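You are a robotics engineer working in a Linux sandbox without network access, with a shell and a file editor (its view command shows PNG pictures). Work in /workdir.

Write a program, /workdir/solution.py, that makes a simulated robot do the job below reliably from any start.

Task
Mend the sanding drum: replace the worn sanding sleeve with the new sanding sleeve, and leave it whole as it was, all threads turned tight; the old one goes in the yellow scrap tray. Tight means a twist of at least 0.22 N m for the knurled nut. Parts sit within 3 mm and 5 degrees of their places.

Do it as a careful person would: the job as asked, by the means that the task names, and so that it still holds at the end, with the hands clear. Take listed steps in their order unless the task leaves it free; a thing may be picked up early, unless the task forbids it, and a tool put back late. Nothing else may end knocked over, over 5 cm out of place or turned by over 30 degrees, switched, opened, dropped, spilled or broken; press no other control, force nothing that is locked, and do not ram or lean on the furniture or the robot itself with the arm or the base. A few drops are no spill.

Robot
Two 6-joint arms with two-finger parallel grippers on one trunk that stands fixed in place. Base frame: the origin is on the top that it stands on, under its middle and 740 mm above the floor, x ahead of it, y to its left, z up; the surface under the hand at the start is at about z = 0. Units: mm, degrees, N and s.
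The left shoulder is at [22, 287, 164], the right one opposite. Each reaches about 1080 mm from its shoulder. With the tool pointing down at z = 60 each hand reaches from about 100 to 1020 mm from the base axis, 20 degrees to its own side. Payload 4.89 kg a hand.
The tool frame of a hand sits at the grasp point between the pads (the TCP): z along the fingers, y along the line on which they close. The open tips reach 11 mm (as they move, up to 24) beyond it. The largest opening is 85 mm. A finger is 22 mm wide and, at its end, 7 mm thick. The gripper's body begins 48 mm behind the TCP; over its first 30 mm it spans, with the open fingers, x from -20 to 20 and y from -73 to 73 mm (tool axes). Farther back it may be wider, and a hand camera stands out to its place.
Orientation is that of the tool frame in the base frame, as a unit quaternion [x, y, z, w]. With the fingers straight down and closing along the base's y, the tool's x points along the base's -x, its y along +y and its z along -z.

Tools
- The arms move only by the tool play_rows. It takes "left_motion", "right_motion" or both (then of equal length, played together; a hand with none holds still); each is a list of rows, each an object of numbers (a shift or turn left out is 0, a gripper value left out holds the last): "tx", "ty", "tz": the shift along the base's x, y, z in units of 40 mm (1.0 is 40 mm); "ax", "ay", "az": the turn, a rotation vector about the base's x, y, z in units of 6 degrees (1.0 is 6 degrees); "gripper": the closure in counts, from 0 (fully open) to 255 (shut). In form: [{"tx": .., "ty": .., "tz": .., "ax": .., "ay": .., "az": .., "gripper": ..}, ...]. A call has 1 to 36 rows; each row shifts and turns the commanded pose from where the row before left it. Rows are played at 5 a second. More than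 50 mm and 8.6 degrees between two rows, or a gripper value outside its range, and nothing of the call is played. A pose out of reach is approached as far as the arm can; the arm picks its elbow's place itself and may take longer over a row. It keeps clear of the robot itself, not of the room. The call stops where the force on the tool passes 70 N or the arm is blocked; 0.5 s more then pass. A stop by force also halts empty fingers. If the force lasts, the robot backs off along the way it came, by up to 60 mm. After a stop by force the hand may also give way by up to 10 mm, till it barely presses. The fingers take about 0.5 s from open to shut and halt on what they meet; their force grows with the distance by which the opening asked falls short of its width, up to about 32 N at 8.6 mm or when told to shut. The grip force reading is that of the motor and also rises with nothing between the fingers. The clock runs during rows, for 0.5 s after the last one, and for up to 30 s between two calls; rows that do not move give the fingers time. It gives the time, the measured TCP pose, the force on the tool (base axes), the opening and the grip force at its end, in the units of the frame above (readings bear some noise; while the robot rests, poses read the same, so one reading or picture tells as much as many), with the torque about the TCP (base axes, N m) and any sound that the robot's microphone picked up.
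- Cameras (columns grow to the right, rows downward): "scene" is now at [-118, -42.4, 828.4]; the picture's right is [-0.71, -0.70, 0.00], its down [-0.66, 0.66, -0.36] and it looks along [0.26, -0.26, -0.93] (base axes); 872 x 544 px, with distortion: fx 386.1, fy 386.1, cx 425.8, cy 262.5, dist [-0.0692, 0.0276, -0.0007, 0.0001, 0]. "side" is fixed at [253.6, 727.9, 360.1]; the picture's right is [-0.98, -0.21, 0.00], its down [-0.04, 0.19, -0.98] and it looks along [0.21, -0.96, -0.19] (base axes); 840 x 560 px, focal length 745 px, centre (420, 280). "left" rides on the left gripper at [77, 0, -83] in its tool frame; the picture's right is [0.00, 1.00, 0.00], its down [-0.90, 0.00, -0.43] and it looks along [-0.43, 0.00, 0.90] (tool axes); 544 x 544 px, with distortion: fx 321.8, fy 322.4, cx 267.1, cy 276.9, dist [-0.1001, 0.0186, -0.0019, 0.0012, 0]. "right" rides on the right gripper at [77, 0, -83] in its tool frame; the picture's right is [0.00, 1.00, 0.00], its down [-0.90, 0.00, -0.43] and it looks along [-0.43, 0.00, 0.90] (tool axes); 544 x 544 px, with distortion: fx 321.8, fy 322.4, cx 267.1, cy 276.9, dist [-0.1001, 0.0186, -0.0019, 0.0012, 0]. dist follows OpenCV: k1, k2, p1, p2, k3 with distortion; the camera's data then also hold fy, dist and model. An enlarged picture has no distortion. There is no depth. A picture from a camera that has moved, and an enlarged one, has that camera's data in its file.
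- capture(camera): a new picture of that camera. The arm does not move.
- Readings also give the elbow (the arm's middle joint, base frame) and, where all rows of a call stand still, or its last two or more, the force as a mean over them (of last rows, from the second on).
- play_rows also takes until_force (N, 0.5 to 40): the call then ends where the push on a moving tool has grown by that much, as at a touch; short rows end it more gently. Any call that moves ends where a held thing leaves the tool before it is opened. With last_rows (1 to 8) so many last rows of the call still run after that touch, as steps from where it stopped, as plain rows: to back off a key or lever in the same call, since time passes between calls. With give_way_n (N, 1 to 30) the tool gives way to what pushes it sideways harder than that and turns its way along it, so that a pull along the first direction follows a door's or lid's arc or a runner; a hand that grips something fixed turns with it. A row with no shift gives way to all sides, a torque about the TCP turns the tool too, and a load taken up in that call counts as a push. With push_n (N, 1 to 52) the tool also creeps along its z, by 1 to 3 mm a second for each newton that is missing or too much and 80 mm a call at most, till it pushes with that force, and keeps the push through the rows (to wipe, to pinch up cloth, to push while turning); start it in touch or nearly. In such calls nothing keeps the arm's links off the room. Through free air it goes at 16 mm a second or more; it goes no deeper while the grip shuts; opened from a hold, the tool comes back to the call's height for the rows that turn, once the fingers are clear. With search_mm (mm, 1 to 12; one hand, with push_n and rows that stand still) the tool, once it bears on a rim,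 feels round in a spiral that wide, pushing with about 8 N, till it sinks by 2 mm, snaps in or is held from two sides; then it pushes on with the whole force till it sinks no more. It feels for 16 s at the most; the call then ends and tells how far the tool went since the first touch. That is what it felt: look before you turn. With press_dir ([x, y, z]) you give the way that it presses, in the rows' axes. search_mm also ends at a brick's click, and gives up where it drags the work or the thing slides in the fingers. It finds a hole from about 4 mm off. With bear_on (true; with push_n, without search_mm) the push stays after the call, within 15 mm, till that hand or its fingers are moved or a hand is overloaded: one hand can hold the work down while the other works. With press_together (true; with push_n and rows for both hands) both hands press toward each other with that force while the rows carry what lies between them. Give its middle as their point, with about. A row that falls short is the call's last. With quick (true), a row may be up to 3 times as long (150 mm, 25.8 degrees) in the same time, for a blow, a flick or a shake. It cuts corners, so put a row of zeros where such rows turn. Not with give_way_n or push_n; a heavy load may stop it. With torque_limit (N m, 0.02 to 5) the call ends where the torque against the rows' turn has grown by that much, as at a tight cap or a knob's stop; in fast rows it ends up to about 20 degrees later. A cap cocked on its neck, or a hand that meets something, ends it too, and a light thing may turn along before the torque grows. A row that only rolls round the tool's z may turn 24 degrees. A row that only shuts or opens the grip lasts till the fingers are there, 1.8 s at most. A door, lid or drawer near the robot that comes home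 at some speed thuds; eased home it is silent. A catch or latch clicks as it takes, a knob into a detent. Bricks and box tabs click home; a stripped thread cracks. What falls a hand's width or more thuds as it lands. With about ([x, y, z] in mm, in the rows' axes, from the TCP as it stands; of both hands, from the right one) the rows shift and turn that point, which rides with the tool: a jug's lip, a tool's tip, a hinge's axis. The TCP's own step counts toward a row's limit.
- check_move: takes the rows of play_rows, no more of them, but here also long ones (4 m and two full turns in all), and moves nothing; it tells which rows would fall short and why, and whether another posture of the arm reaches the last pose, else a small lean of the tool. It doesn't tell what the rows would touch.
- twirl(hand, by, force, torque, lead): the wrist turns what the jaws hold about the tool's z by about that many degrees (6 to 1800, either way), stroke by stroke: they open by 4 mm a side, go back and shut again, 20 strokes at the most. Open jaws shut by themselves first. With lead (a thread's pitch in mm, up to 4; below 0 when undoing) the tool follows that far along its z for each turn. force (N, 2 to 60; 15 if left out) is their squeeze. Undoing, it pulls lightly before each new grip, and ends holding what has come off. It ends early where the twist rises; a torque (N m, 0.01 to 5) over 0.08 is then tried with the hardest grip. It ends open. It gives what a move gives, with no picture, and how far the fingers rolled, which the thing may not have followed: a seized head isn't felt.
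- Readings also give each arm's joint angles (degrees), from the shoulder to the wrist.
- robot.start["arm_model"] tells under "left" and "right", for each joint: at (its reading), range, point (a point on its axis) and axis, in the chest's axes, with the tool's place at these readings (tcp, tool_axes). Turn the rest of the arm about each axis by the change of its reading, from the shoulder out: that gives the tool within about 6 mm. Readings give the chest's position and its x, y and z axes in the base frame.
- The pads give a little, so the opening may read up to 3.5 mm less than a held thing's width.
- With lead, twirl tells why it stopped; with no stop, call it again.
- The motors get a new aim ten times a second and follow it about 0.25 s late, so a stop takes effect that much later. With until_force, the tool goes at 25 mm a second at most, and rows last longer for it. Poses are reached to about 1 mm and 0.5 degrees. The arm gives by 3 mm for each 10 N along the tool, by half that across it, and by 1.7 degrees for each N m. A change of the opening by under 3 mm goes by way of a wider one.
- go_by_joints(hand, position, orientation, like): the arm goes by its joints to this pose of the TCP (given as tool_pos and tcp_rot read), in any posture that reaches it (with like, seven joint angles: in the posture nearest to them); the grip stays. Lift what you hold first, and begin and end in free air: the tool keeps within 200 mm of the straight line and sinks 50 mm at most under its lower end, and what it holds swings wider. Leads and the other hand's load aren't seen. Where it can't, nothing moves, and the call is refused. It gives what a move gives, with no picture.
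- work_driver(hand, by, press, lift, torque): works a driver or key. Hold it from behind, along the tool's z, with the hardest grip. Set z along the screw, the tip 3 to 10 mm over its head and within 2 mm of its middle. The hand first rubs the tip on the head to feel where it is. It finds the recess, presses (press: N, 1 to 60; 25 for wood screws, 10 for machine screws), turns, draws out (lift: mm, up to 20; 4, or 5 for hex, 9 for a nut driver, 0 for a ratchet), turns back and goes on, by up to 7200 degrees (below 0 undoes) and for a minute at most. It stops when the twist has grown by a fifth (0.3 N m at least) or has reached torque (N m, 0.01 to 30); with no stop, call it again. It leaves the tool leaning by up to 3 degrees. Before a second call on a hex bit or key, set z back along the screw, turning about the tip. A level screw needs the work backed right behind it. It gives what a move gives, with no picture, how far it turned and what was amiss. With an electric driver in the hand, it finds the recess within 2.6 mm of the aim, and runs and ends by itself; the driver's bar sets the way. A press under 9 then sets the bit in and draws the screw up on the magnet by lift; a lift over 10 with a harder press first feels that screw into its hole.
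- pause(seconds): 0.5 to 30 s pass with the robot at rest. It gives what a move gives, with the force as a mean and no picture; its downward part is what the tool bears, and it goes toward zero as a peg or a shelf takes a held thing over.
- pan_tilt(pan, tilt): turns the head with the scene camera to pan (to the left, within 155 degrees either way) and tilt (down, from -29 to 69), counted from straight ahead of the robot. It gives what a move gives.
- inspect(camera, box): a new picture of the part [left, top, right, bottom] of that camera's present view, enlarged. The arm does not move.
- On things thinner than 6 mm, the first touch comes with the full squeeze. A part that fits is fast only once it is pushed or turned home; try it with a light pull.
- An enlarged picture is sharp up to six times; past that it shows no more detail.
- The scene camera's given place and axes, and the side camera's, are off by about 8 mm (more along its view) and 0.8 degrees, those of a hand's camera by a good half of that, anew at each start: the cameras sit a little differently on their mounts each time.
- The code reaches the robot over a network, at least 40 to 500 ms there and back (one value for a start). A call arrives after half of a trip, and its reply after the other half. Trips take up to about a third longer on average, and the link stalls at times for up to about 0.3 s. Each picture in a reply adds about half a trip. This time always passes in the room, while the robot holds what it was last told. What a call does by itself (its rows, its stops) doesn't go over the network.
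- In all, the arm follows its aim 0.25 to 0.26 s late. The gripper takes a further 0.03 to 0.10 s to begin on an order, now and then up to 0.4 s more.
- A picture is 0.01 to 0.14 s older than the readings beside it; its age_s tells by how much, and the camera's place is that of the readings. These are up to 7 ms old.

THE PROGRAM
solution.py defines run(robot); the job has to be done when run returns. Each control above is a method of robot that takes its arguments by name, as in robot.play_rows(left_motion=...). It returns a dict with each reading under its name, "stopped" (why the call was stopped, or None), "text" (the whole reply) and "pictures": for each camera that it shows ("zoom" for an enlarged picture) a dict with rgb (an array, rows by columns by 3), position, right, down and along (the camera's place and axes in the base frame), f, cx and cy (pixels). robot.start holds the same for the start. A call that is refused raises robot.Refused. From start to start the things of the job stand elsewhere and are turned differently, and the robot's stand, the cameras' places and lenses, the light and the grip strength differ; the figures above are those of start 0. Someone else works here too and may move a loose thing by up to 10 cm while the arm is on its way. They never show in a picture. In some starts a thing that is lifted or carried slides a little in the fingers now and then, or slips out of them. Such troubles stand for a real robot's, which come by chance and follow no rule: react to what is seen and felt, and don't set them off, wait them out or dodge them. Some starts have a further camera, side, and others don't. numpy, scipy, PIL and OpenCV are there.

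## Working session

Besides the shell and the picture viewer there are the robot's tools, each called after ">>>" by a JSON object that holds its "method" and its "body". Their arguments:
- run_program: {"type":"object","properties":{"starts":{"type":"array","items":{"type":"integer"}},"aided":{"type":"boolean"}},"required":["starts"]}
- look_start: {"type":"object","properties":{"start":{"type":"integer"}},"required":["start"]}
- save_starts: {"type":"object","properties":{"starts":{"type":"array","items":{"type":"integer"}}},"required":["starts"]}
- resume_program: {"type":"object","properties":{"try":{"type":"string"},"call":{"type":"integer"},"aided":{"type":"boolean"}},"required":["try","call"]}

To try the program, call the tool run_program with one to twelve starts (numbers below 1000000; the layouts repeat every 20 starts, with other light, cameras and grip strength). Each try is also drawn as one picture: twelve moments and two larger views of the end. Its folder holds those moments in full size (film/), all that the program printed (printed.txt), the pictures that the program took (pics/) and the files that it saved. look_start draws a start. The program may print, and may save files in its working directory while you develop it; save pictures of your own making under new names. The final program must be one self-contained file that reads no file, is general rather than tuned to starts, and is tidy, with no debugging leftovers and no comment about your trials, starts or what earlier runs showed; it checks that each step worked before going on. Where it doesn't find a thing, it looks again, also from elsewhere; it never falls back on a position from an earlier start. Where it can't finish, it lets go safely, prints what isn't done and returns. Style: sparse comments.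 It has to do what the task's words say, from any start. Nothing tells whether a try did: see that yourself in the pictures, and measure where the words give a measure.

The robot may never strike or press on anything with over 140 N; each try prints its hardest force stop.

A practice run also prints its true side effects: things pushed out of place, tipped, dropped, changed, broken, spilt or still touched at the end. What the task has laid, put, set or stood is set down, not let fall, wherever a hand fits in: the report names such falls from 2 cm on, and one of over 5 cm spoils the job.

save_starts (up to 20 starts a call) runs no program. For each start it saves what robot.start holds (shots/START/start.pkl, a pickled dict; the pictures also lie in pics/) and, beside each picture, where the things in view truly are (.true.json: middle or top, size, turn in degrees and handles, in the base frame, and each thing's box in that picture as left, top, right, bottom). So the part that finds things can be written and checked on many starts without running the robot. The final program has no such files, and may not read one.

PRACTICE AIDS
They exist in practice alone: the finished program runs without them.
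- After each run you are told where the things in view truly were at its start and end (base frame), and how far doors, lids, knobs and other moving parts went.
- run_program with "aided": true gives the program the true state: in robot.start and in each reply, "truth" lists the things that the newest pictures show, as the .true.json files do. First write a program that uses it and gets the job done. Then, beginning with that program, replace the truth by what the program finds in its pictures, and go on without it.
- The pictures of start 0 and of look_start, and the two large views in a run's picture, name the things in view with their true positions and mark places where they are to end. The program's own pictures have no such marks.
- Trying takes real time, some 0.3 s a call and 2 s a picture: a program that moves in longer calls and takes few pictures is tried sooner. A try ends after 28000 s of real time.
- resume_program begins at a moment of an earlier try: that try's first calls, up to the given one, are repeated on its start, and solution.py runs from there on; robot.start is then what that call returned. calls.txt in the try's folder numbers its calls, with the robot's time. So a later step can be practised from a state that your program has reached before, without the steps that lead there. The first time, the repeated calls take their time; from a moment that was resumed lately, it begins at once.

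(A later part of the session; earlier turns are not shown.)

>>> {"method": "run_program", "body": {"starts": [60,62,65,66,68,74], "aided": true}}

```text
start 60: the program ran to its end; ended at 345 s after 158 calls; force stops 3, the hardest at 70 N; side effects: none; picture: runs/022_start60/film.png
truly, at the start (base frame, mm): new sanding sleeve middle [213.0, -61.0, 25.0], turned 165.0 degrees; pressure plate middle [250.0, 32.0, 97.0], turned -90.0 degrees; guide disc middle [250.0, 32.0, 107.0], turned -90.0 degrees; knurled nut middle [250.0, 32.0, 122.0], turned -90.0 degrees; worn sanding sleeve middle [250.0, 32.0, 67.0], turned -90.0 degrees; drum scrap top [270.0, -268.0, 4.0], turned -90.0 degrees; leaflet middle [441.0, -12.0, 133.0], turned -91.0 degrees
truly, at the end (base frame, mm): new sanding sleeve middle [188.0, -154.0, 25.0], turned 24.0 degrees; pressure plate middle [250.0, 32.0, 97.0], turned -90.0 degrees; guide disc middle [250.0, 32.0, 107.0], turned -90.0 degrees; knurled nut middle [250.0, 32.0, 122.0], turned -90.0 degrees; worn sanding sleeve middle [250.0, 33.0, 67.0], turned -89.0 degrees; drum scrap top [270.0, -268.0, 4.0], turned -90.0 degrees; yellow scrap tray middle [270.0, -268.0, 15.0], turned -90.0 degrees; leaflet middle [441.0, -12.0, 133.0], turned -91.0 degrees
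#28 t=57.2 TROUBLE exp knurled nut the fingers missed the knurled nut [[250.00 32.00 122.00] 0]
#80 t=168.6 TROUBLE exp guide disc the arm did not get there (stopped in row 15 (left hand): the force on the tool passed its limit at 70 N (the readings are from after the stop); the commanded pose is now the measured one) [[250.00 32.00 107.00] 0]
#96 t=204.0 TROUBLE exp pressure plate the arm did not get there (stopped in row 15 (left hand): the force on the tool passed its limit at 70 N (the readings are from after the stop); the commanded pose is now the measured one) [[250.00 32.00 97.00] 0]
#142 t=308.9 TROUBLE exp new sleeve the part slipped out of the fingers [[194.00 -83.00 27.00] 90]
#155 t=339.9 TROUBLE exp worn sleeve the worn sleeve is not between the fingers [[250.00 33.00 67.00] 0]
t 345.2 calls 158

start 62: the program ran to its end; ended at 1298 s after 588 calls; force stops 0; side effects: drum guide on the floor; drum sleeve worn was dropped, not set down; drum nut was dropped, not set down; drum plate was dropped, not set down; picture: runs/022_start62/film.png
truly, at the start (base frame, mm): new sanding sleeve middle [390.0, -116.0, 25.0], turned -114.0 degrees; pressure plate middle [350.0, 32.0, 97.0], turned -90.0 degrees; guide disc middle [350.0, 32.0, 107.0], turned -90.0 degrees; knurled nut middle [350.0, 32.0, 122.0], turned -90.0 degrees; worn sanding sleeve middle [350.0, 32.0, 67.0], turned -90.0 degrees; drum scrap top [370.0, -268.0, 4.0], turned -90.0 degrees; yellow scrap tray middle [370.0, -268.0, 15.0], turned -90.0 degrees; leaflet middle [577.0, -2.0, 133.0], turned -88.0 degrees
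truly, at the end (base frame, mm): rubber drum middle [350.0, 32.0, 67.0], turned -91.0 degrees; new sanding sleeve middle [72.0, 51.0, 27.0], turned -33.0 degrees; pressure plate middle [310.0, 151.0, 5.0], turned 99.0 degrees; guide disc middle [-127.0, 671.0, -734.0], turned 5.0 degrees; knurled nut middle [155.0, 295.0, 9.0], turned 18.0 degrees; worn sanding sleeve middle [330.0, -62.0, 25.0], turned -90.0 degrees; drum scrap top [370.0, -268.0, 4.0], turned -90.0 degrees; yellow scrap tray middle [370.0, -268.0, 15.0], turned -90.0 degrees; leaflet middle [577.0, -2.0, 133.0], turned -88.0 degrees
#261 t=537.9 TROUBLE exp knurled nut the fingers cannot get at the knurled nut [[155.00 295.00 9.00] 180]
#372 t=801.7 TROUBLE exp guide disc the guide disc is nowhere to be seen [[-127.00 671.00 -734.00] 180]
#549 t=1206.2 TROUBLE exp new sleeve the fingers cannot get at the new sleeve [[72.00 51.00 27.00] 90]
t 1297.8 calls 588

start 65: the program ran to its end; ended at 823 s after 387 calls; force stops 0; side effects: drum sleeve worn was dropped, not set down; picture: runs/022_start65/film.png
truly, at the start (base frame, mm): new sanding sleeve middle [357.0, -66.0, 25.0], turned 127.0 degrees; pressure plate middle [300.0, 82.0, 97.0], turned -90.0 degrees; guide disc middle [300.0, 82.0, 107.0], turned -90.0 degrees; knurled nut middle [300.0, 82.0, 122.0], turned -90.0 degrees; worn sanding sleeve middle [300.0, 82.0, 67.0], turned -90.0 degrees; drum scrap top [320.0, -218.0, 4.0], turned -90.0 degrees; leaflet middle [561.0, 157.0, 133.0], turned -89.0 degrees; yellow scrap tray middle [320.0, -218.0, 15.0], turned -90.0 degrees
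truly, at the end (base frame, mm): rubber drum middle [300.0, 82.0, 67.0], turned -90.0 degrees; new sanding sleeve middle [359.0, -60.0, 25.0], turned 138.0 degrees; pressure plate middle [230.0, 47.0, 27.0], turned 86.0 degrees; guide disc middle [336.0, 204.0, 6.0], turned -12.0 degrees; knurled nut middle [311.0, -334.0, 17.0], turned -36.0 degrees; worn sanding sleeve middle [159.0, 29.0, 25.0], turned 174.0 degrees; yellow scrap tray middle [320.0, -218.0, 15.0], turned -90.0 degrees; leaflet middle [561.0, 157.0, 133.0], turned -89.0 degrees
#197 t=474.0 TROUBLE exp knurled nut the knurled nut is nowhere to be seen [[311.00 -334.00 17.00] 90]
t 822.4 calls 387

start 66: the program ran to its end; ended at 561 s after 271 calls; force stops 0; side effects: drum sleeve worn was dropped, not set down; picture: runs/022_start66/film.png
truly, at the start (base frame, mm): new sanding sleeve middle [306.0, -83.0, 25.0], turned -76.0 degrees; pressure plate middle [300.0, 82.0, 97.0], turned -90.0 degrees; guide disc middle [300.0, 82.0, 107.0], turned -90.0 degrees; knurled nut middle [300.0, 82.0, 122.0], turned -90.0 degrees; worn sanding sleeve middle [300.0, 82.0, 67.0], turned -90.0 degrees; drum scrap top [320.0, -218.0, 4.0], turned -90.0 degrees; leaflet middle [492.0, 117.0, 133.0], turned -90.0 degrees; yellow scrap tray middle [320.0, -218.0, 15.0], turned -90.0 degrees
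truly, at the end (base frame, mm): rubber drum middle [300.0, 82.0, 67.0], turned -89.0 degrees; new sanding sleeve middle [262.0, -48.0, 25.0], turned 125.0 degrees; pressure plate middle [240.0, 101.0, 9.0], turned -90.0 degrees; guide disc middle [182.0, -4.0, 6.0], turned -144.0 degrees; knurled nut middle [129.0, -80.0, 17.0], turned -135.0 degrees; worn sanding sleeve middle [172.0, 149.0, 25.0], turned -90.0 degrees; drum scrap top [320.0, -218.0, 4.0], turned -90.0 degrees; leaflet middle [492.0, 117.0, 133.0], turned -90.0 degrees; yellow scrap tray middle [320.0, -218.0, 15.0], turned -90.0 degrees
#91 t=213.5 TROUBLE exp knurled nut the fingers cannot get at the knurled nut [[129.00 -80.00 17.00] 90]
t 560.3 calls 271

start 68: the program ran to its end; ended at 478 s after 221 calls; force stops 0; side effects: none; picture: runs/022_start68/film.png
truly, at the start (base frame, mm): new sanding sleeve middle [188.0, -118.0, 25.0], turned 101.0 degrees; pressure plate middle [200.0, 32.0, 97.0], turned -90.0 degrees; guide disc middle [200.0, 32.0, 107.0], turned -90.0 degrees; knurled nut middle [200.0, 32.0, 122.0], turned -90.0 degrees; worn sanding sleeve middle [200.0, 32.0, 67.0], turned -90.0 degrees; drum scrap top [220.0, -268.0, 4.0], turned -90.0 degrees; leaflet middle [437.0, 140.0, 133.0], turned -96.0 degrees
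truly, at the end (base frame, mm): rubber drum middle [200.0, 32.0, 67.0], turned -90.0 degrees; new sanding sleeve middle [43.0, -213.0, 25.0], turned 110.0 degrees; pressure plate middle [169.0, 189.0, 5.0], turned 91.0 degrees; guide disc middle [253.0, 168.0, 6.0], turned 144.0 degrees; knurled nut middle [72.0, -173.0, 16.0], turned 29.0 degrees; worn sanding sleeve middle [200.0, 32.0, 67.0], turned -90.0 degrees; drum scrap top [220.0, -268.0, 4.0], turned -90.0 degrees; yellow scrap tray middle [220.0, -268.0, 15.0], turned -90.0 degrees
#144 t=352.5 TROUBLE exp knurled nut the fingers cannot get at the knurled nut [[72.00 -173.00 16.00] 90]
#214 t=471.5 TROUBLE exp new sleeve the arm did not get there (it fell short) [[43.00 -213.00 25.00] 0]
#218 t=475.5 TROUBLE exp worn sleeve the arm did not get there (it fell short) [[200.00 32.00 67.00] 0]
t 478.4 calls 221

start 74: the program ran to its end; ended at 780 s after 366 calls; force stops 0; side effects: drum sleeve worn was dropped, not set down; picture: runs/022_start74/film.png
truly, at the start (base frame, mm): new sanding sleeve middle [170.0, -26.0, 25.0], turned 124.0 degrees; pressure plate middle [250.0, 82.0, 97.0], turned -90.0 degrees; guide disc middle [250.0, 82.0, 107.0], turned -90.0 degrees; knurled nut middle [250.0, 82.0, 122.0], turned -90.0 degrees; worn sanding sleeve middle [250.0, 82.0, 67.0], turned -90.0 degrees; drum scrap top [270.0, -218.0, 4.0], turned -90.0 degrees; leaflet middle [492.0, 87.0, 133.0], turned -96.0 degrees; yellow scrap tray middle [270.0, -218.0, 15.0], turned -90.0 degrees
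truly, at the end (base frame, mm): rubber drum middle [250.0, 82.0, 67.0], turned -90.0 degrees; new sanding sleeve middle [149.0, -80.0, 25.0], turned 60.0 degrees; pressure plate middle [272.0, -31.0, 5.0], turned 91.0 degrees; guide disc middle [291.0, 195.0, 6.0], turned 27.0 degrees; knurled nut middle [225.0, -2.0, 9.0], turned -75.0 degrees; worn sanding sleeve middle [304.0, -62.0, 29.0], turned 9.0 degrees; drum scrap top [273.0, -263.0, 4.0], turned -79.0 degrees; leaflet middle [492.0, 87.0, 133.0], turned -96.0 degrees; yellow scrap tray middle [273.0, -263.0, 15.0], turned -79.0 degrees
#121 t=279.5 TROUBLE exp knurled nut the fingers cannot get at the knurled nut [[225.00 -2.00 9.00] 180]
#266 t=576.8 TROUBLE exp new sleeve the new sleeve does not stay upright [[149.00 -80.00 26.00] 0]
#363 t=776.7 TROUBLE exp worn sleeve the worn sleeve does not stay upright [[303.00 -60.00 33.00] 4]
t 780.4 calls 366
```

```bash
cd /workdir && sed -n 1,60p runs/022_start60/log.txt | cut -c1-250
```

```text
  #1 play_ left_mo=8 t=2.4 p=399.8 160.4 400.5 e=0.0 0.0 0.1 F=-0.5 -0.1 0.0 Mz=-0.01 w=85.1 ff=0.0  
  #2 play_ right_m=9 t=5.1 p=399.6 160.4 400.5 e=0.0 0.0 0.1 F=0.7 0.1 -0.4 Mz=-0.01 w=85.1 ff=0.2  
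  #3 play_ right_m=24 t=10.8 p=399.7 160.5 400.5 e=0.0 0.0 0.1 F=0.9 0.0 -0.9 Mz=-0.03 w=85.1 ff=0.1  
  #4 play_ left_mo=12 t=14.1 p=309.0 -60.0 400.6 e=0.0 0.0 0.1 F=0.0 0.9 -0.5 Mz=0.02 w=85.1 ff=0.1  
PIC 0 new=[213,-61,25]/165/0 pressure=[250,32,97]/-90/0 guide=[250,32,107]/-90/0 knurled=[250,32,122]/-90/0 worn=[250,32,67]/-90/0 yellow=[270,-268,15]/-90/0
drum? [250.83 30.35] 0.62 0.62
bench? new sleeve [259.57 47.63] 0.57 False
bench? new sleeve [213.13 -63.33] 0.53 True
   rim 1.00
survey [[267.66 -267.49] [73.54 54.60] 89.15 0 30] [[344.58 -14.46] -1.50] [250.83 30.35] [213.13 -63.33 0.00]
  #6 play_ left_mo=9 t=18.6 p=249.7 29.9 290.8 e=0.0 0.0 0.0 F=0.2 0.8 0.2 Mz=0.01 w=85.1 ff=0.0  
PIC 1 new=[213,-61,25]/165/0 pressure=[250,32,97]/-90/0 guide=[250,32,107]/-90/0 knurled=[250,32,122]/-90/0 worn=[250,32,67]/-90/0 yellow=[270,-268,15]/-90/0
  #8 play_ left_mo=8 t=21.6 p=261.9 75.4 183.7 e=0.0 0.0 0.1 F=-0.9 -0.8 -0.2 Mz=0.0 w=85.1 ff=0.1  
PIC 2 new=[213,-61,25]/165/0 pressure=[250,32,97]/-90/0 guide=[250,32,107]/-90/0 knurled=[250,32,122]/-90/0 worn=[250,32,67]/-90/0 yellow=[270,-268,15]/-90/0
  #10 play_ left_mo=8 t=24.8 p=260.2 -14.0 185.8 e=0.0 0.0 0.1 F=-0.6 0.6 0.4 Mz=-0.02 w=85.1 ff=0.0  
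PIC 3 new=[213,-61,25]/165/0 pressure=[250,32,97]/-90/0 guide=[250,32,107]/-90/0 knurled=[250,32,122]/-90/0 worn=[250,32,67]/-90/0 yellow=[270,-268,15]/-90/0
  #12 play_ left_mo=13 t=29.0 p=251.4 30.6 184.3 e=-0.2 -0.1 -119.9 F=-0.3 0.0 -1.2 Mz=-0.01 w=85.1 ff=0.1  
PIC 4 new=[213,-61,25]/165/0 pressure=[250,32,97]/-90/0 guide=[250,32,107]/-90/0 knurled=[250,32,122]/-90/0 worn=[250,32,67]/-90/0 yellow=[270,-268,15]/-90/0
  #14 play_ left_mo=12 t=33.0 p=250.6 30.3 184.9 e=-0.0 -0.2 0.1 F=-0.4 -0.5 -0.6 Mz=-0.03 w=85.1 ff=0.1  
PIC 5 new=[213,-61,25]/165/0 pressure=[250,32,97]/-90/0 guide=[250,32,107]/-90/0 knurled=[250,32,122]/-90/0 worn=[250,32,67]/-90/0 yellow=[270,-268,15]/-90/0
  #16 play_ left_mo=11 t=36.8 p=251.1 30.4 184.7 e=0.1 -0.2 99.8 F=-0.1 0.6 0.4 Mz=0.01 w=85.1 ff=0.1  
PIC 6 new=[213,-61,25]/165/0 pressure=[250,32,97]/-90/0 guide=[250,32,107]/-90/0 knurled=[250,32,122]/-90/0 worn=[250,32,67]/-90/0 yellow=[270,-268,15]/-90/0
  #18 play_ left_mo=3 t=38.9 p=249.6 29.1 144.0 e=0.1 -0.3 99.8 F=0.3 -0.2 0.3 Mz=0.01 w=85.1 ff=0.0  
PIC 7 new=[213,-61,25]/165/0 pressure=[250,32,97]/-90/0 guide=[250,32,107]/-90/0 knurled=[250,32,122]/-90/0 worn=[250,32,67]/-90/0 yellow=[270,-268,15]/-90/0
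mount [2.26 -1.17 -2.77 -0.30 -0.11 -0.85] axis [249.50 32.05] misses [-0.10 -0.08 -0.05 0.07 0.02 0.06 -0.02 -0.83 -0.48 0.30 0.28 0.34 0.30 -0.13]
base [[249.50 32.05] [55 40] 90 0 10.00]
  #20 play_ left_mo=12 t=44.9 p=249.3 31.2 191.4 e=-0.2 -0.0 -0.1 F=0.3 0.6 -1.0 Mz=-0.01 w=85.1 ff=0.0  
PIC 8 new=[213,-61,25]/165/0 pressure=[250,32,97]/-90/0 guide=[250,32,107]/-90/0 knurled=[250,32,122]/-90/0 worn=[250,32,67]/-90/0 yellow=[270,-268,15]/-90/0
drum? knurled nut over seat 1.00 0.64
   hsv 41.89 0.61 1.22
  #22 play_ left_mo=3 t=47.6 p=249.3 31.2 191.4 e=-0.2 -0.0 -0.1 F=0.3 0.4 -0.3 Mz=0.01 w=52.4 ff=0.0  
  #23 play_ left_mo=14 until_f=6 t=51.2 p=249.6 32.3 141.9 e=-0.2 -0.0 -0.1 F=0.0 -0.2 -0.3 Mz=0.0 w=52.4 ff=0.0  
  #24 play_ left_mo=2 t=52.5 p=249.3 32.3 140.7 e=-0.2 -0.0 -0.1 F=0.0 0.2 -0.1 Mz=0.0 w=52.4 ff=0.1  
  #25 play_ left_mo=2 t=53.8 p=249.1 31.2 139.9 e=-0.2 -0.0 -0.1 F=-0.1 -0.4 -0.3 Mz=0.0 w=52.4 ff=0.1  
  #26 play_ left_mo=2 t=55.1 p=249.1 31.2 139.9 e=-0.2 -0.0 -0.1 F=0.6 0.2 -0.1 Mz=0.02 w=52.4 ff=0.1  
PIC 9 new=[213,-61,25]/165/0 pressure=[250,32,97]/-90/0 guide=[250,32,107]/-90/0 knurled=[250,32,122]/-90/0 worn=[250,32,67]/-90/0 yellow=[270,-268,15]/-90/0
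between knurled nut [[[-0.68 0.39] 0.59]]
  #28 play_ left_mo=1 t=57.2 p=249.4 32.0 139.8 e=0.0 0.0 0.0 F=-0.1 -1.9 -2.0 Mz=0.01 w=33.6 ff=0.1 stopped in row 1 (left hand): the force on the tool passed its limit at 70 N (the readings are from after the stop); the commanded pose is now the me
TROUBLE exp knurled nut the fingers missed the knurled nut [[250.00 32.00 122.00] 0]
  #29 play_ left_mo=2 t=58.5 p=249.5 32.1 139.7 e=0.0 0.0 0.0 F=-1.1 1.2 -0.1 Mz=0.01 w=34.0 ff=2.0  [stops so far: 1, the hardest at 70 N]
  #30 play_ left_mo=1 t=59.6 p=249.5 32.1 139.7 e=0.0 0.0 0.0 F=-0.3 1.3 0.9 Mz=0.0 w=34.0 ff=2.3  [stops so far: 1, the hardest at 70 N]
  #31 play_ left_mo=3 t=61.1 p=248.3 32.3 171.7 e=0.0 0.0 0.0 F=1.2 0.3 -0.6 Mz=0.02 w=33.3 ff=0.2  [stops so far: 1, the hardest at 70 N]
  #32 play_ left_mo=3 t=62.6 p=249.0 32.1 173.1 e=0.0 0.0 0.0 F=0.5 0.3 -0.4 Mz=-0.05 w=85.2 ff=0.1  [stops so far: 1, the hardest at 70 N]
PIC 10 new=[213,-61,25]/165/0 pressure=[250,32,97]/-90/0 guide=[250,32,107]/-90/0 knurled=[250,32,122]/-90/0 worn=[250,32,67]/-90/0 yellow=[270,-268,15]/-90/0
drum? guide disc over seat -0.50 0.40
   hsv 40.52 0.32 1.03
  #34 play_ left_mo=6 t=66.5 p=247.1 32.9 330.7 e=0.0 0.0 0.0 F=-0.4 0.0 0.3 Mz=0.04 w=85.2 ff=0.0  [stops so far: 1, the hardest at 70 N]
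PIC 11 new=[213,-61,25]/165/0 pressure=[250,32,97]/-90/0 guide=[250,32,107]/-90/0 knurled=[250,32,122]/-90/0 worn=[250,32,67]/-90/0 yellow=[270,-268,15]/-90/0
bench? guide disc [282.62 29.94] 0.60 True
   hsv 48.68 0.43 1.84
bench? guide disc [218.06 -71.84] 0.52 False
bench? guide disc [212.86 -59.41] 0.41 False
bench? guide disc [394.47 -190.75] 0.34 False
bench? guide disc [404.01 -192.78] 0.31 False
bench? guide disc [265.55 30.82] 0.30 False
  #36 play_ left_mo=9 t=70.0 p=308.9 -59.3 400.4 e=0.0 0.0 0.0 F=0.3 -0.4 -0.1 Mz=0.04 w=85.2 ff=0.0  [stops so far: 1, the hardest at 70 N]
PIC 12 new=[213,-61,25]/165/0 pressure=[250,32,97]/-90/0 guide=[250,32,107]/-90/0 knurled=[250,32,122]/-90/0 worn=[250,32,67]/-90/0 yellow=[270,-268,15]/-90/0
bench? guide disc [211.03 -62.70] 0.48 False
bench? guide disc [256.83 58.62] 0.46 True
   hsv 46.89 0.43 1.95
```

```bash
cd /workdir && for s in 62 65 66 68 74; do echo "== $s"; grep -h "^DROP\|^RESCUED\|^TROUBLE\|^pose\|^way\|^base\|^check" runs/022_start$s/log.txt | grep -v "every row" | cut -c1-170 | uniq -c -w 30 | sed 's/^ *1 //; s/\.00//g'; done
```

```text
== 62
base [[350.04 32.39] [55 40] 90 0 10]
DROP knurled nut [230 -29.60 172.90]
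pose knurled nut 0.25 [214.65 4.02 17.11] [-0.08 0.98 0.16]
pose knurled nut 0.65 [215.46 29.97 7.24] [-0.04 0 -1]
way [[211.07 32.51 25.68] -30 -25 85] 18.33
pose knurled nut 0.52 [196.56 42.36 15.86] [-0.50 0.87 -0.01]
way [[195.51 44.16 27.68] -60 -10 70] 47.97
pose knurled nut 0.72 [198.11 42.17 7.67] [0 0.05 1]
RESCUED knurled nut [198.07 42.51 0] [[198 42 9] 0]
DROP knurled nut [200.90 40.50 172.70]
pose knurled nut 0.52 [237.83 52.74 10.83] [0.24 -0.16 0.96]
way [[237.83 52.74 23] -40 0 -16.60] 12.71
pose knurled nut 0.72 [228.59 69.93 7.70] [0.02 0.02 1]
RESCUED knurled nut [228.55 70.15 0] [[228 70 9] 0]
DROP knurled nut [219.70 70 172.60]
pose knurled nut 0.14 [203.02 97.78 23.01] [-0.97 -0.06 -0.22]
pose knurled nut 0.33 [313.96 50.78 14.38] [1 0 -0.02]
pose knurled nut 0.35 [320.98 23 17.80] [-0.99 0.05 0.15]
pose knurled nut 0.40 [320.19 31.95 15.55] [-0.99 -0.01 0.14]
pose knurled nut 0.44 [314.28 -228.39 16.14] [1 -0.02 0.06]
pose knurled nut 0.66 [154.91 295.28 7.83] [0.03 -0 -1]
     40 check left hand would fall short: row 2, 3, 4, 5 (row 2: the arm would meet the robot's body; short by 44.0 mm and 0.0 degrees; no clear posture reaches the last pose fro
TROUBLE exp knurled nut the fingers cannot get at the knurled nut [[155 295 9] 180]
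DROP guide disc [291.60 48.10 173]
pose guide disc 0.15 [291.79 27.75 27.72] [-0.97 -0.13 0.21]
pose guide disc 0.28 [348.52 23.82 13] [0.11 -0.03 0.99]
pose guide disc 0.39 [392.04 -114.17 12.94] [-0.30 -0.22 0.93]
pose guide disc 0.42 [395.64 -115.29 30.66] [-0.48 -0.16 0.86]
pose guide disc 0.25 [338.10 -219.37 13.24] [0.14 -0.36 0.92]
pose guide disc 0.45 [391.38 -113.44 12.81] [-0.03 0.22 0.98]
pose guide disc 0.44 [391.44 -113.78 13.98] [-0.07 0.22 0.97]
pose guide disc 0.24 [338.47 -219.55 12.96] [0.15 -0.35 0.92]
pose guide disc 0.23 [400.87 -231.80 15.09] [-0.43 -0.14 0.89]
pose guide disc 0.47 [390.99 -115.85 3.88] [-0.01 0.03 1]
pose guide disc 0.24 [348.35 5.22 9.30] [-0.18 0.16 0.97]
TROUBLE exp guide disc the guide disc is nowhere to be seen [[-127 671 -734] 180]
DROP pressure plate [320.20 83.60 171.10]
RESCUED pressure plate [350.04 32.39 92] [[310 151 5] 180]
DROP new sleeve [389.10 -110.70 190]
pose new sleeve 0.54 [351.25 -112.07 26.28] [-0.17 0.02 0.98]
way [[351.25 -112.07 38.28] -5 0 10.05] 30.90
pose new sleeve 0.63 [342.96 -111.46 24.07] [-0.01 0.01 1]
RESCUED new sleeve [343.20 -111.42 0] [[343 -112 25] 0]
DROP new sleeve [346.40 -27.50 190.80]
pose new sleeve 0.29 [349.12 5.93 26.68] [0.99 -0.04 0.09]
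pose new sleeve 0.33 [340.51 -227.66 29.18] [0.98 -0.01 -0.20]
pose new sleeve 0.33 [338.82 7.97 27.10] [0.99 -0 -0.11]
pose new sleeve 0.33 [344.03 -307.93 28.17] [0.98 -0.12 -0.17]
pose new sleeve 0.33 [343.28 -228.18 29.32] [0.99 -0.01 -0.10]
pose new sleeve 0.30 [349.66 2 27.72] [1 0 0.08]
pose new sleeve 0.29 [337.96 7.42 28.63] [1 -0.01 -0.08]
pose new sleeve 0.33 [343.16 -233 32.44] [0.98 -0.04 -0.19]
pose new sleeve 0.29 [338.25 12.21 33.77] [0.99 0 -0.14]
pose new sleeve 0.21 [302.67 151.26 29.11] [-0.32 -0.06 0.95]
pose new sleeve 0.74 [71.99 50.58 26.16] [0.55 0.84 0.01]
      2 check left hand would fall short: row 5 (row 5: the arm would meet the robot's body; short by 43.0 mm and 0.0 degrees; no clear posture reaches the last pose from here; i
TROUBLE exp new sleeve the fingers cannot get at the new sleeve [[72 51 27] 90]
DROP worn sleeve [320.90 -110.90 191.30]
pose worn sleeve 0.33 [327.38 -70.19 27.65] [0.13 0.22 0.97]
pose worn sleeve 0.55 [330.83 -62.47 24.78] [-0.01 -0.01 1]
RESCUED worn sleeve [330.68 -61.73 0] [[330 -62 25] 0]
== 65
base [[299.63 82.36] [55 40] 90 0 10]
DROP knurled nut [170.20 122.10 172.40]
pose knurled nut 0.14 [187.97 126.55 15.44] [-0.98 -0.07 -0.20]
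pose knurled nut 0.74 [244.86 -27.76 8.80] [-0.09 0.01 1]
RESCUED knurled nut [243.97 -27.37 0] [[244 -28 9] 0]
DROP knurled nut [240.60 -39.80 173.10]
pose knurled nut 0.15 [234.64 -54.31 15.60] [-0.97 -0.03 -0.23]
pose knurled nut 0.38 [269.76 89.74 16.68] [-0.99 0.03 0.14]
pose knurled nut 0.44 [262.33 -255.49 20.32] [-1 0.01 0.01]
pose knurled nut 0.43 [261.89 -204.62 17.81] [-1 0.01 -0.02]
pose knurled nut 0.35 [263.41 61.82 14.82] [1 -0.08 -0]
pose knurled nut 0.39 [269.66 79.95 15.12] [-0.99 0.01 0.14]
pose knurled nut 0.46 [263.49 61.46 14.33] [1 -0.03 0.04]
pose knurled nut 0.44 [262.83 -230.80 19.77] [-1 0.04 -0.01]
pose knurled nut 0.45 [275.25 -215.84 14.39] [1 -0.01 -0.03]
pose knurled nut 0.41 [329.62 49.27 14.67] [1 -0.01 -0.06]
pose knurled nut 0.45 [365.33 -220.68 15.64] [1 -0.01 0]
pose knurled nut 0.45 [262.35 -204.84 17.12] [-1 0.01 -0.05]
pose knurled nut 0.43 [262.26 -207.86 19.24] [-1 0.01 -0.01]
TROUBLE exp knurled nut the knurled nut is nowhere to be seen [[311 -334 17] 90]
DROP guide disc [329.70 135 172.40]
pose guide disc 0.19 [314.17 115.29 15.72] [-0.16 -0.39 0.91]
pose guide disc 0.77 [335.68 203.93 6.15] [-0.04 -0 1]
RESCUED guide disc [335.58 203.96 0] [[336 204 6] 0]
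DROP pressure plate [241.60 99 171.40]
RESCUED pressure plate [299.63 82.36 92] [[230 47 27] 90]
DROP new sleeve [358.60 -69.70 188.50]
pose new sleeve 0.82 [370.26 -74.37 27.35] [1 -0.02 -0]
way [[368.18 -74.37 39.17] 0 -10 70] 27.57
pose new sleeve 0.64 [359.59 -60.13 24.64] [-0 0.01 1]
RESCUED new sleeve [359.93 -60.07 0] [[360 -60 25] 180]
DROP new sleeve [359.70 -60.70 190.20]
pose new sleeve 0.83 [369.55 -61.09 27.35] [1 0.02 0]
way [[367.46 -61.09 39.17] 0 -10 70] 38.44
pose new sleeve 0.64 [359.03 -60.06 24.56] [0 0.01 1]
RESCUED new sleeve [359.32 -59.86 0] [[359 -60 25] 0]
DROP worn sleeve [161 40.10 189.20]
pose worn sleeve 0.68 [163.61 29.84 28.21] [-0.99 0.14 -0.01]
way [[171.96 28.36 36.70] -10 45 -70] 21.80
pose worn sleeve 0.61 [158.50 28.54 25.50] [-0 0 1]
RESCUED worn sleeve [158.36 28.10 0] [[159 29 25] 0]
== 66
base [[299.77 82.64] [55 40] 90 0 10]
DROP knurled nut [170.20 120.30 172.40]
pose knurled nut 0.15 [188.30 126.56 15.38] [-0.98 -0.08 -0.19]
pose knurled nut 0.68 [140.77 -79.67 8.62] [-0.05 -0.04 -1]
way [[139.89 -84.66 25.68] 80 -25 85] 17.24
pose knurled nut 0.55 [128.01 -80.18 17.46] [-0.72 0.69 0.03]
TROUBLE exp knurled nut the fingers cannot get at the knurled nut [[129 -80 17] 90]
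DROP guide disc [249.70 48.70 173.70]
pose guide disc 0.76 [228 44.22 6.52] [-0.01 0.03 1]
way [[223.92 44.57 25.50] -5 -20 0.85] 12.54
pose guide disc 0.77 [182.16 -3.55 6.48] [-0.02 0.01 1]
RESCUED guide disc [182.04 -3.45 0] [[182 -4 6] 0]
DROP pressure plate [242.40 98.70 171.10]
RESCUED pressure plate [299.77 82.64 92] [[240 101 9] 10]
DROP new sleeve [310.10 -69.60 190.30]
pose new sleeve 0.22 [318.58 -75.22 27.74] [-0.98 0.12 0.14]
pose new sleeve 0.63 [266.87 -26.29 25.01] [0 0 1]
RESCUED new sleeve [267.14 -26.45 0] [[267 -26 25] 0]
DROP new sleeve [287.60 24.40 189.60]
pose new sleeve 0.30 [289.65 49.38 29.24] [0.97 0.05 -0.22]
pose new sleeve 0.76 [230.88 -5.74 28.24] [0.17 0.99 0.01]
way [[230.52 -7.79 40.06] 80 -10 70] 6.46
pose new sleeve 0.63 [261.56 -47.91 25.18] [0.01 -0 1]
RESCUED new sleeve [262.04 -48.12 0] [[262 -48 25] 0]
DROP worn sleeve [171.40 148.60 190]
pose worn sleeve 0.57 [172.40 149.08 25.36] [-0.02 0 1]
RESCUED worn sleeve [172.25 149.13 0] [[172 149 25] 0]
== 68
base [[199.86 32.63] [55 40] 92 0 10]
DROP knurled nut [269.20 151.50 171.60]
pose knurled nut 0.13 [287.37 172.52 15.20] [0.97 0.19 0.16]
pose knurled nut 0.31 [165.36 10.97 14.53] [1 -0.01 -0.06]
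pose knurled nut 0.26 [200.44 77.82 16.46] [-0 0.99 0.11]
pose knurled nut 0.46 [266.40 -304.42 14.11] [-1 0 -0.01]
pose knurled nut 0.45 [266.30 -284.25 15.68] [-1 -0 -0.06]
pose knurled nut 0.39 [237.25 10.44 14.10] [-1 -0 0.01]
pose knurled nut 0.22 [208.33 48.19 19.12] [0.27 -0.96 0.10]
pose knurled nut 0.45 [266.73 -307.35 20.41] [-1 0.04 0.01]
pose knurled nut 0.43 [266.37 -305.57 14.07] [-1 -0.01 -0.01]
pose knurled nut 0.39 [232 21.51 15.34] [1 -0.01 0.02]
pose knurled nut 0.50 [343.13 113.71 14.74] [0.97 -0.25 0]
TROUBLE exp knurled nut the fingers cannot get at the knurled nut [[72 -173 16] 90]
DROP guide disc [218.60 88.20 171.30]
pose guide disc 0.77 [217.99 112.04 10.37] [0.02 0.13 0.99]
way [[217.99 116.14 25.50] -90 -20 7.41] 10.05
pose guide disc 0.72 [253.53 169.07 6.39] [0 -0 1]
RESCUED guide disc [253.23 169.14 0] [[253 168 6] 180]
DROP pressure plate [173.20 86.80 170.10]
RESCUED pressure plate [199.86 32.63 92] [[169 189 5] 180]
TROUBLE exp new sleeve the arm did not get there (it fell short) [[43 -213 25] 0]
TROUBLE exp worn sleeve the arm did not get there (it fell short) [[200 32 67] 0]
== 74
base [[249.71 82.51] [55 40] 90 0 10]
DROP knurled nut [280 -50.40 173.40]
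pose knurled nut 0.26 [270.11 -19.57 17.97] [1 -0.09 -0.05]
pose knurled nut 0.72 [224.94 -178.77 8.63] [-0.04 0.02 1]
way [[224.94 -178.77 27] -90 0 0.97] 0.75
pose knurled nut 0.76 [138.53 -179.86 8.73] [0.02 0.01 1]
RESCUED knurled nut [146.81 -124.29 0] [[147 -125 9] 0]
DROP knurled nut [226 27.90 173.20]
pose knurled nut 0.69 [225.16 -1.18 8.76] [0.01 0.02 -1]
TROUBLE exp knurled nut the fingers cannot get at the knurled nut [[225 -2 9] 180]
DROP guide disc [277.90 135.60 173.80]
pose guide disc 0.22 [264.38 118.56 14.72] [-0.08 -0.27 0.96]
pose guide disc 0.79 [290.75 195.50 5.82] [0 -0 1]
RESCUED guide disc [290.79 195.58 0] [[291 195 6] 180]
DROP pressure plate [270.70 26.50 169.90]
RESCUED pressure plate [249.71 82.51 92] [[273 -31 5] 180]
DROP new sleeve [170.60 -80.60 191]
pose new sleeve 0.67 [142.05 -97.02 25.65] [0.02 0.01 1]
way [[143 -96.58 37.60] -155 -5 1.37] 12.77
pose new sleeve 0.66 [148.64 -81.03 24.78] [0.02 0 1]
way [[149.65 -80.75 36.73] -165 -5 1.10] 20.01
pose new sleeve 0.66 [149.57 -79.89 24.12] [-0.01 0.01 1]
way [[149.92 -78.91 36.08] -110 -5 0.20] 12.65
pose new sleeve 0.66 [149.43 -81.07 25.07] [-0 -0 1]
way [[150.44 -80.80 37.02] -165 -5 -0.18] 20.64
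TROUBLE exp new sleeve the new sleeve does not stay upright [[149 -80 26] 0]
DROP worn sleeve [298.60 -48.60 190.50]
pose worn sleeve 0.56 [336.97 -41.88 24.80] [0.05 0.10 0.99]
way [[336.97 -41.88 36.80] 30 0 -5.22] 12.35
pose worn sleeve 0.61 [304.90 -61.59 29.86] [0.15 -0.14 0.98]
way [[304.90 -61.59 41.86] -45 0 -12.07] 20.01
pose worn sleeve 0.61 [304.99 -61.34 30.06] [0.14 -0.14 0.98]
way [[304.99 -61.34 42.06] -45 0 -11.62] 19.84
pose worn sleeve 0.61 [304.60 -60.90 30.02] [0.16 -0.15 0.98]
way [[304.60 -60.90 42.02] -40 0 -12.46] 26.07
TROUBLE exp worn sleeve the worn sleeve does not stay upright [[303 -60 33] 4]
```

```bash
cd /workdir && grep "^PIC" runs/022_start68/log.txt | grep -o "^PIC [0-9]*\|new=[^ ]*" | paste - - 2>/dev/null | awk '{if($3!=p)print; p=$3}' | head; tail -32 runs/022_start68/log.txt | grep -v "^bench\|^   " | cut -c1-330; echo; for p in "pressure plate" "guide disc" "knurled nut" "worn sleeve" "new sleeve"; do echo $p; grep -h "^drum? $p" runs/020*/log.txt | awk '{print $(NF-1)}' | sort -n | uniq -c | tr '\n' ' ' | tr -s ' '; grep -h "^drum? $p" runs/020*/log.txt | awk '{print $NF}' | sort -n | sed -n '1p;$p' | tr '\n' ' '; echo; grep -h "^drum? $p" runs/022*/log.txt | awk '{printf "%s/%s ", $(NF-1),$NF}'; echo; done
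```

```text
PIC 0	new=[188,-118,25]/101/0
PIC 10	new=[43,-213,25]/110/0
drum? pressure plate over seat -5.00 0.39
  #208 play_ left_mo=3 t=460.5 p=200.0 33.0 160.3 e=0.3 -0.1 -0.0 F=0.1 -0.3 0.7 Mz=-0.02 w=84.6 ff=0.1  
PIC 69 rubber=[200,32,67]/-90/0 new=[43,-213,25]/110/0 pressure=[169,189,5]/91/180 guide=[253,168,6]/144/180 knurled=[72,-173,16]/29/90 worn=[200,32,67]/-90/0 yellow=[220,-268,15]/-90/0
drum? pressure plate over seat -5.00 0.40
RESCUED pressure plate [199.86 32.63 92.00] [[169.00 189.00 5.00] 180]
  #210 play_ left_mo=11 t=464.9 p=192.7 -121.7 108.2 e=0.3 -0.1 -0.0 F=0.0 -0.7 -0.2 Mz=-0.05 w=84.6 ff=0.2  
PIC 70 new=[43,-213,25]/110/0 pressure=[169,189,5]/91/180 guide=[253,168,6]/144/180 knurled=[72,-173,16]/29/90 worn=[200,32,67]/-90/0 yellow=[220,-268,15]/-90/0
  #212 play_ left_mo=12 t=468.0 p=231.7 -121.6 328.2 e=0.3 -0.1 -0.0 F=0.1 -0.4 -0.3 Mz=0.01 w=84.6 ff=0.1  
PIC 71 rubber=[200,32,67]/-90/0 new=[43,-213,25]/110/0 pressure=[169,189,5]/91/180 guide=[253,168,6]/144/180 knurled=[72,-173,16]/29/90 worn=[200,32,67]/-90/0 yellow=[220,-268,15]/-90/0
  #214 play_ left_mo=17 t=471.5 p=65.2 -202.3 186.3 e=0.3 -0.0 -74.6 F=-0.2 -0.2 -0.5 Mz=0.0 w=84.6 ff=0.2  [left hand out of reach, approached as far as the arm can: row 12 (row 12: the arm would meet the other arm; short by 30.0 mm and 0.0 degrees)]
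miss [21.46 10.58 77.30]
TROUBLE exp new sleeve the arm did not get there (it fell short) [[43.00 -213.00 25.00] 0]
  #215 play_ left_mo=2 t=472.5 p=65.2 -202.2 186.2 e=0.2 -0.0 -74.6 F=-0.5 0.4 0.5 Mz=0.0 w=84.6 ff=0.0  
  #216 play_ left_mo=1 t=473.3 p=65.2 -202.2 186.2 e=0.2 -0.0 -74.6 F=-0.3 -0.2 -0.1 Mz=0.01 w=84.6 ff=0.0  
  #217 play_ left_mo=3 t=474.5 p=65.2 -202.2 186.2 e=0.2 -0.0 -74.6 F=0.1 0.6 0.1 Mz=-0.04 w=84.6 ff=0.1  
  #218 play_ left_mo=16 t=475.5 p=65.2 -202.3 186.2 e=0.2 -0.0 -74.6 F=0.1 -0.5 0.0 Mz=0.01 w=84.6 ff=0.0  [left hand out of reach, approached as far as the arm can: row 2 (row 2: the arm would meet the other arm; short by 0.0 mm and 18.0 degrees)]
miss [-134.66 -234.93 35.20]
TROUBLE exp worn sleeve the arm did not get there (it fell short) [[200.00 32.00 67.00] 0]
  #219 play_ left_mo=2 t=476.4 p=65.2 -202.2 186.2 e=0.2 -0.0 -74.6 F=0.4 -0.7 -0.5 Mz=0.0 w=84.6 ff=0.2  
  #220 play_ left_mo=1 t=477.2 p=65.2 -202.3 186.2 e=0.2 -0.0 -74.6 F=1.0 0.6 0.1 Mz=0.01 w=84.6 ff=0.0  
  #221 play_ left_mo=3 t=478.4 p=65.7 -202.0 186.5 e=-0.3 -0.0 -74.6 F=-0.1 -0.5 0.0 Mz=-0.02 w=84.6 ff=0.1  

pressure plate
 3 0.25 14 1.00 7 1.75 0.34 0.51 
12.25/0.37 1.75/0.41 -5.00/0.37 -5.00/0.38 1.75/0.45 -5.00/0.37 -5.00/0.37 1.75/0.46 -5.00/0.37 -5.00/0.38 0.25/0.38 -5.00/0.39 -5.00/0.40 0.25/0.36 -5.00/0.38 -5.00/0.37 
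guide disc
 1 0.25 13 1.00 10 1.75 0.43 0.55 
-0.50/0.40 1.00/0.49 13.00/0.19 1.00/0.54 -5.00/0.17 1.75/0.51 13.00/0.20 1.00/0.50 16.75/0.18 1.75/0.54 -4.25/0.17 
knurled nut
 2 0.25 24 1.00 18 1.75 2 2.50 2 3.25 0.57 0.70 
1.00/0.64 1.75/0.65 -5.00/0.16 -5.00/0.15 -0.50/0.15 1.75/0.66 0.25/0.16 -5.00/0.15 1.75/0.60 0.25/0.14 1.00/0.65 -0.50/0.16 1.00/0.69 -4.25/0.15 -5.00/0.15 
worn sleeve
 9 1.75 5 2.50 0.56 0.62 
22.75/0.35 2.50/0.56 -1.25/0.35 2.50/0.57 -0.50/0.35 2.50/0.59 -1.25/0.35 1.75/0.60 -2.00/0.35 
new sleeve
 1 1.00 9 1.75 4 2.50 0.61 0.65 
23.50/0.42 3.25/0.58 3.25/0.58 3.25/0.61 3.25/0.61 2.50/0.61 3.25/0.60 1.75/0.61 
```

```bash
cd /workdir && grep "^PIC" runs/022_start68/log.txt | awk '{m="";for(i=3;i<=NF;i++) if($i~/^new|^knur/) m=m" "$i; if(m!=p)print $1,$2,m; p=m}' | head -8; grep -n "^PIC 9 \|^PIC 10 " runs/022_start68/log.txt | cut -c1-20; awk '/^PIC 9 /,/^PIC 11 /' runs/022_start68/log.txt | tail -14 | cut -c1-200
python3 - <<'EOF'
import glob,re,numpy as np
for f in sorted(glob.glob('/workdir/runs/0{16,20}*/log.txt'.replace('{16,20}','16'))+glob.glob('/workdir/runs/020*/log.txt')):
    last={}
    for l in open(f):
        if l.startswith('PIC'):
            for n,x,y,z in re.findall(r'(\w+)=\[(-?\d+),(-?\d+),(-?\d+)\]',l):
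                p=np.array([x,y,z],float)
                if n in last and 15<np.hypot(*(p-last[n])[:2]) and p[2]==last[n][2] and p[2]<30: print(f[14:25],l.split()[1],n,last[n],p,round(np.hypot(*(p-last[n])[:2])))
                last[n]=p
EOF
```

```text
PIC 0  new=[188,-118,25]/101/0 knurled=[200,32,122]/-90/0
PIC 10  new=[43,-213,25]/110/0 knurled=[72,-173,16]/29/90
36:PIC 9 new=[188,-1
78:PIC 10 new=[43,-2
check every row is in reach
  #50 play_ left_mo=9 t=117.1 p=199.4 32.7 172.6 e=-0.4 -0.3 59.7 F=-0.2 0.0 -1.6 Mz=0.01 w=32.9 ff=33.3  
  #51 play_ left_mo=1 t=117.9 p=199.4 32.7 172.6 e=-0.4 -0.3 59.7 F=-1.3 -0.1 -0.7 Mz=-0.01 w=32.9 ff=33.6  
  #52 play_ left_mo=8 t=120.1 p=269.3 151.6 171.7 e=-0.0 -0.3 59.7 F=-0.8 -0.3 -0.1 Mz=-0.01 w=40.5 ff=0.0  [heard: thud]
  #53 play_ left_mo=1 t=121.2 p=269.2 151.5 171.6 e=-0.0 -0.3 59.7 F=0.4 0.6 -0.2 Mz=0.01 w=85.1 ff=0.1  
DROP knurled nut [269.20 151.50 171.60]
  #54 play_ left_mo=2 t=122.2 p=269.3 151.5 171.6 e=-0.0 -0.3 59.7 F=0.1 -0.1 0.8 Mz=0.02 w=85.1 ff=0.0  
  #55 play_ left_mo=1 t=123.0 p=269.2 151.6 171.6 e=-0.0 -0.3 59.7 F=-0.3 -0.5 -0.5 Mz=0.02 w=85.1 ff=0.1  
  #56 play_ left_mo=3 t=124.2 p=269.2 151.5 171.6 e=-0.0 -0.3 59.7 F=-0.1 1.2 -0.4 Mz=0.01 w=85.1 ff=0.2  
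  #57 play_ left_mo=12 t=127.2 p=200.5 32.6 211.3 e=-0.3 -0.1 -0.1 F=0.8 -0.5 -0.2 Mz=-0.01 w=85.1 ff=0.0  
PIC 10 new=[43,-213,25]/110/0 pressure=[200,32,97]/-90/0 guide=[200,32,107]/-90/0 knurled=[72,-173,16]/29/90 worn=[200,32,67]/-90/0 yellow=[220,-268,15]/-90/0
drum? knurled nut over seat -0.50 0.16
  #59 play_ left_mo=9 t=130.2 p=269.3 153.1 171.9 e=-0.3 -0.1 -0.1 F=-0.3 0.0 0.1 Mz=0.03 w=85.1 ff=0.1  
PIC 11 new=[43,-213,25]/110/0 pressure=[200,32,97]/-90/0 guide=[200,32,107]/-90/0 knurled=[72,-173,16]/29/90 worn=[200,32,67]/-90/0
016_start23 35 pressure [220. -30.   5.] [156. -20.   5.] 65
016_start29 47 knurled [219.  70.   9.] [219.  42.   9.] 28
020_start34 31 new [170. -26.  25.] [111. -40.  25.] 61
020_start39 44 knurled [221.  69.   9.] [145.  78.   9.] 77
```

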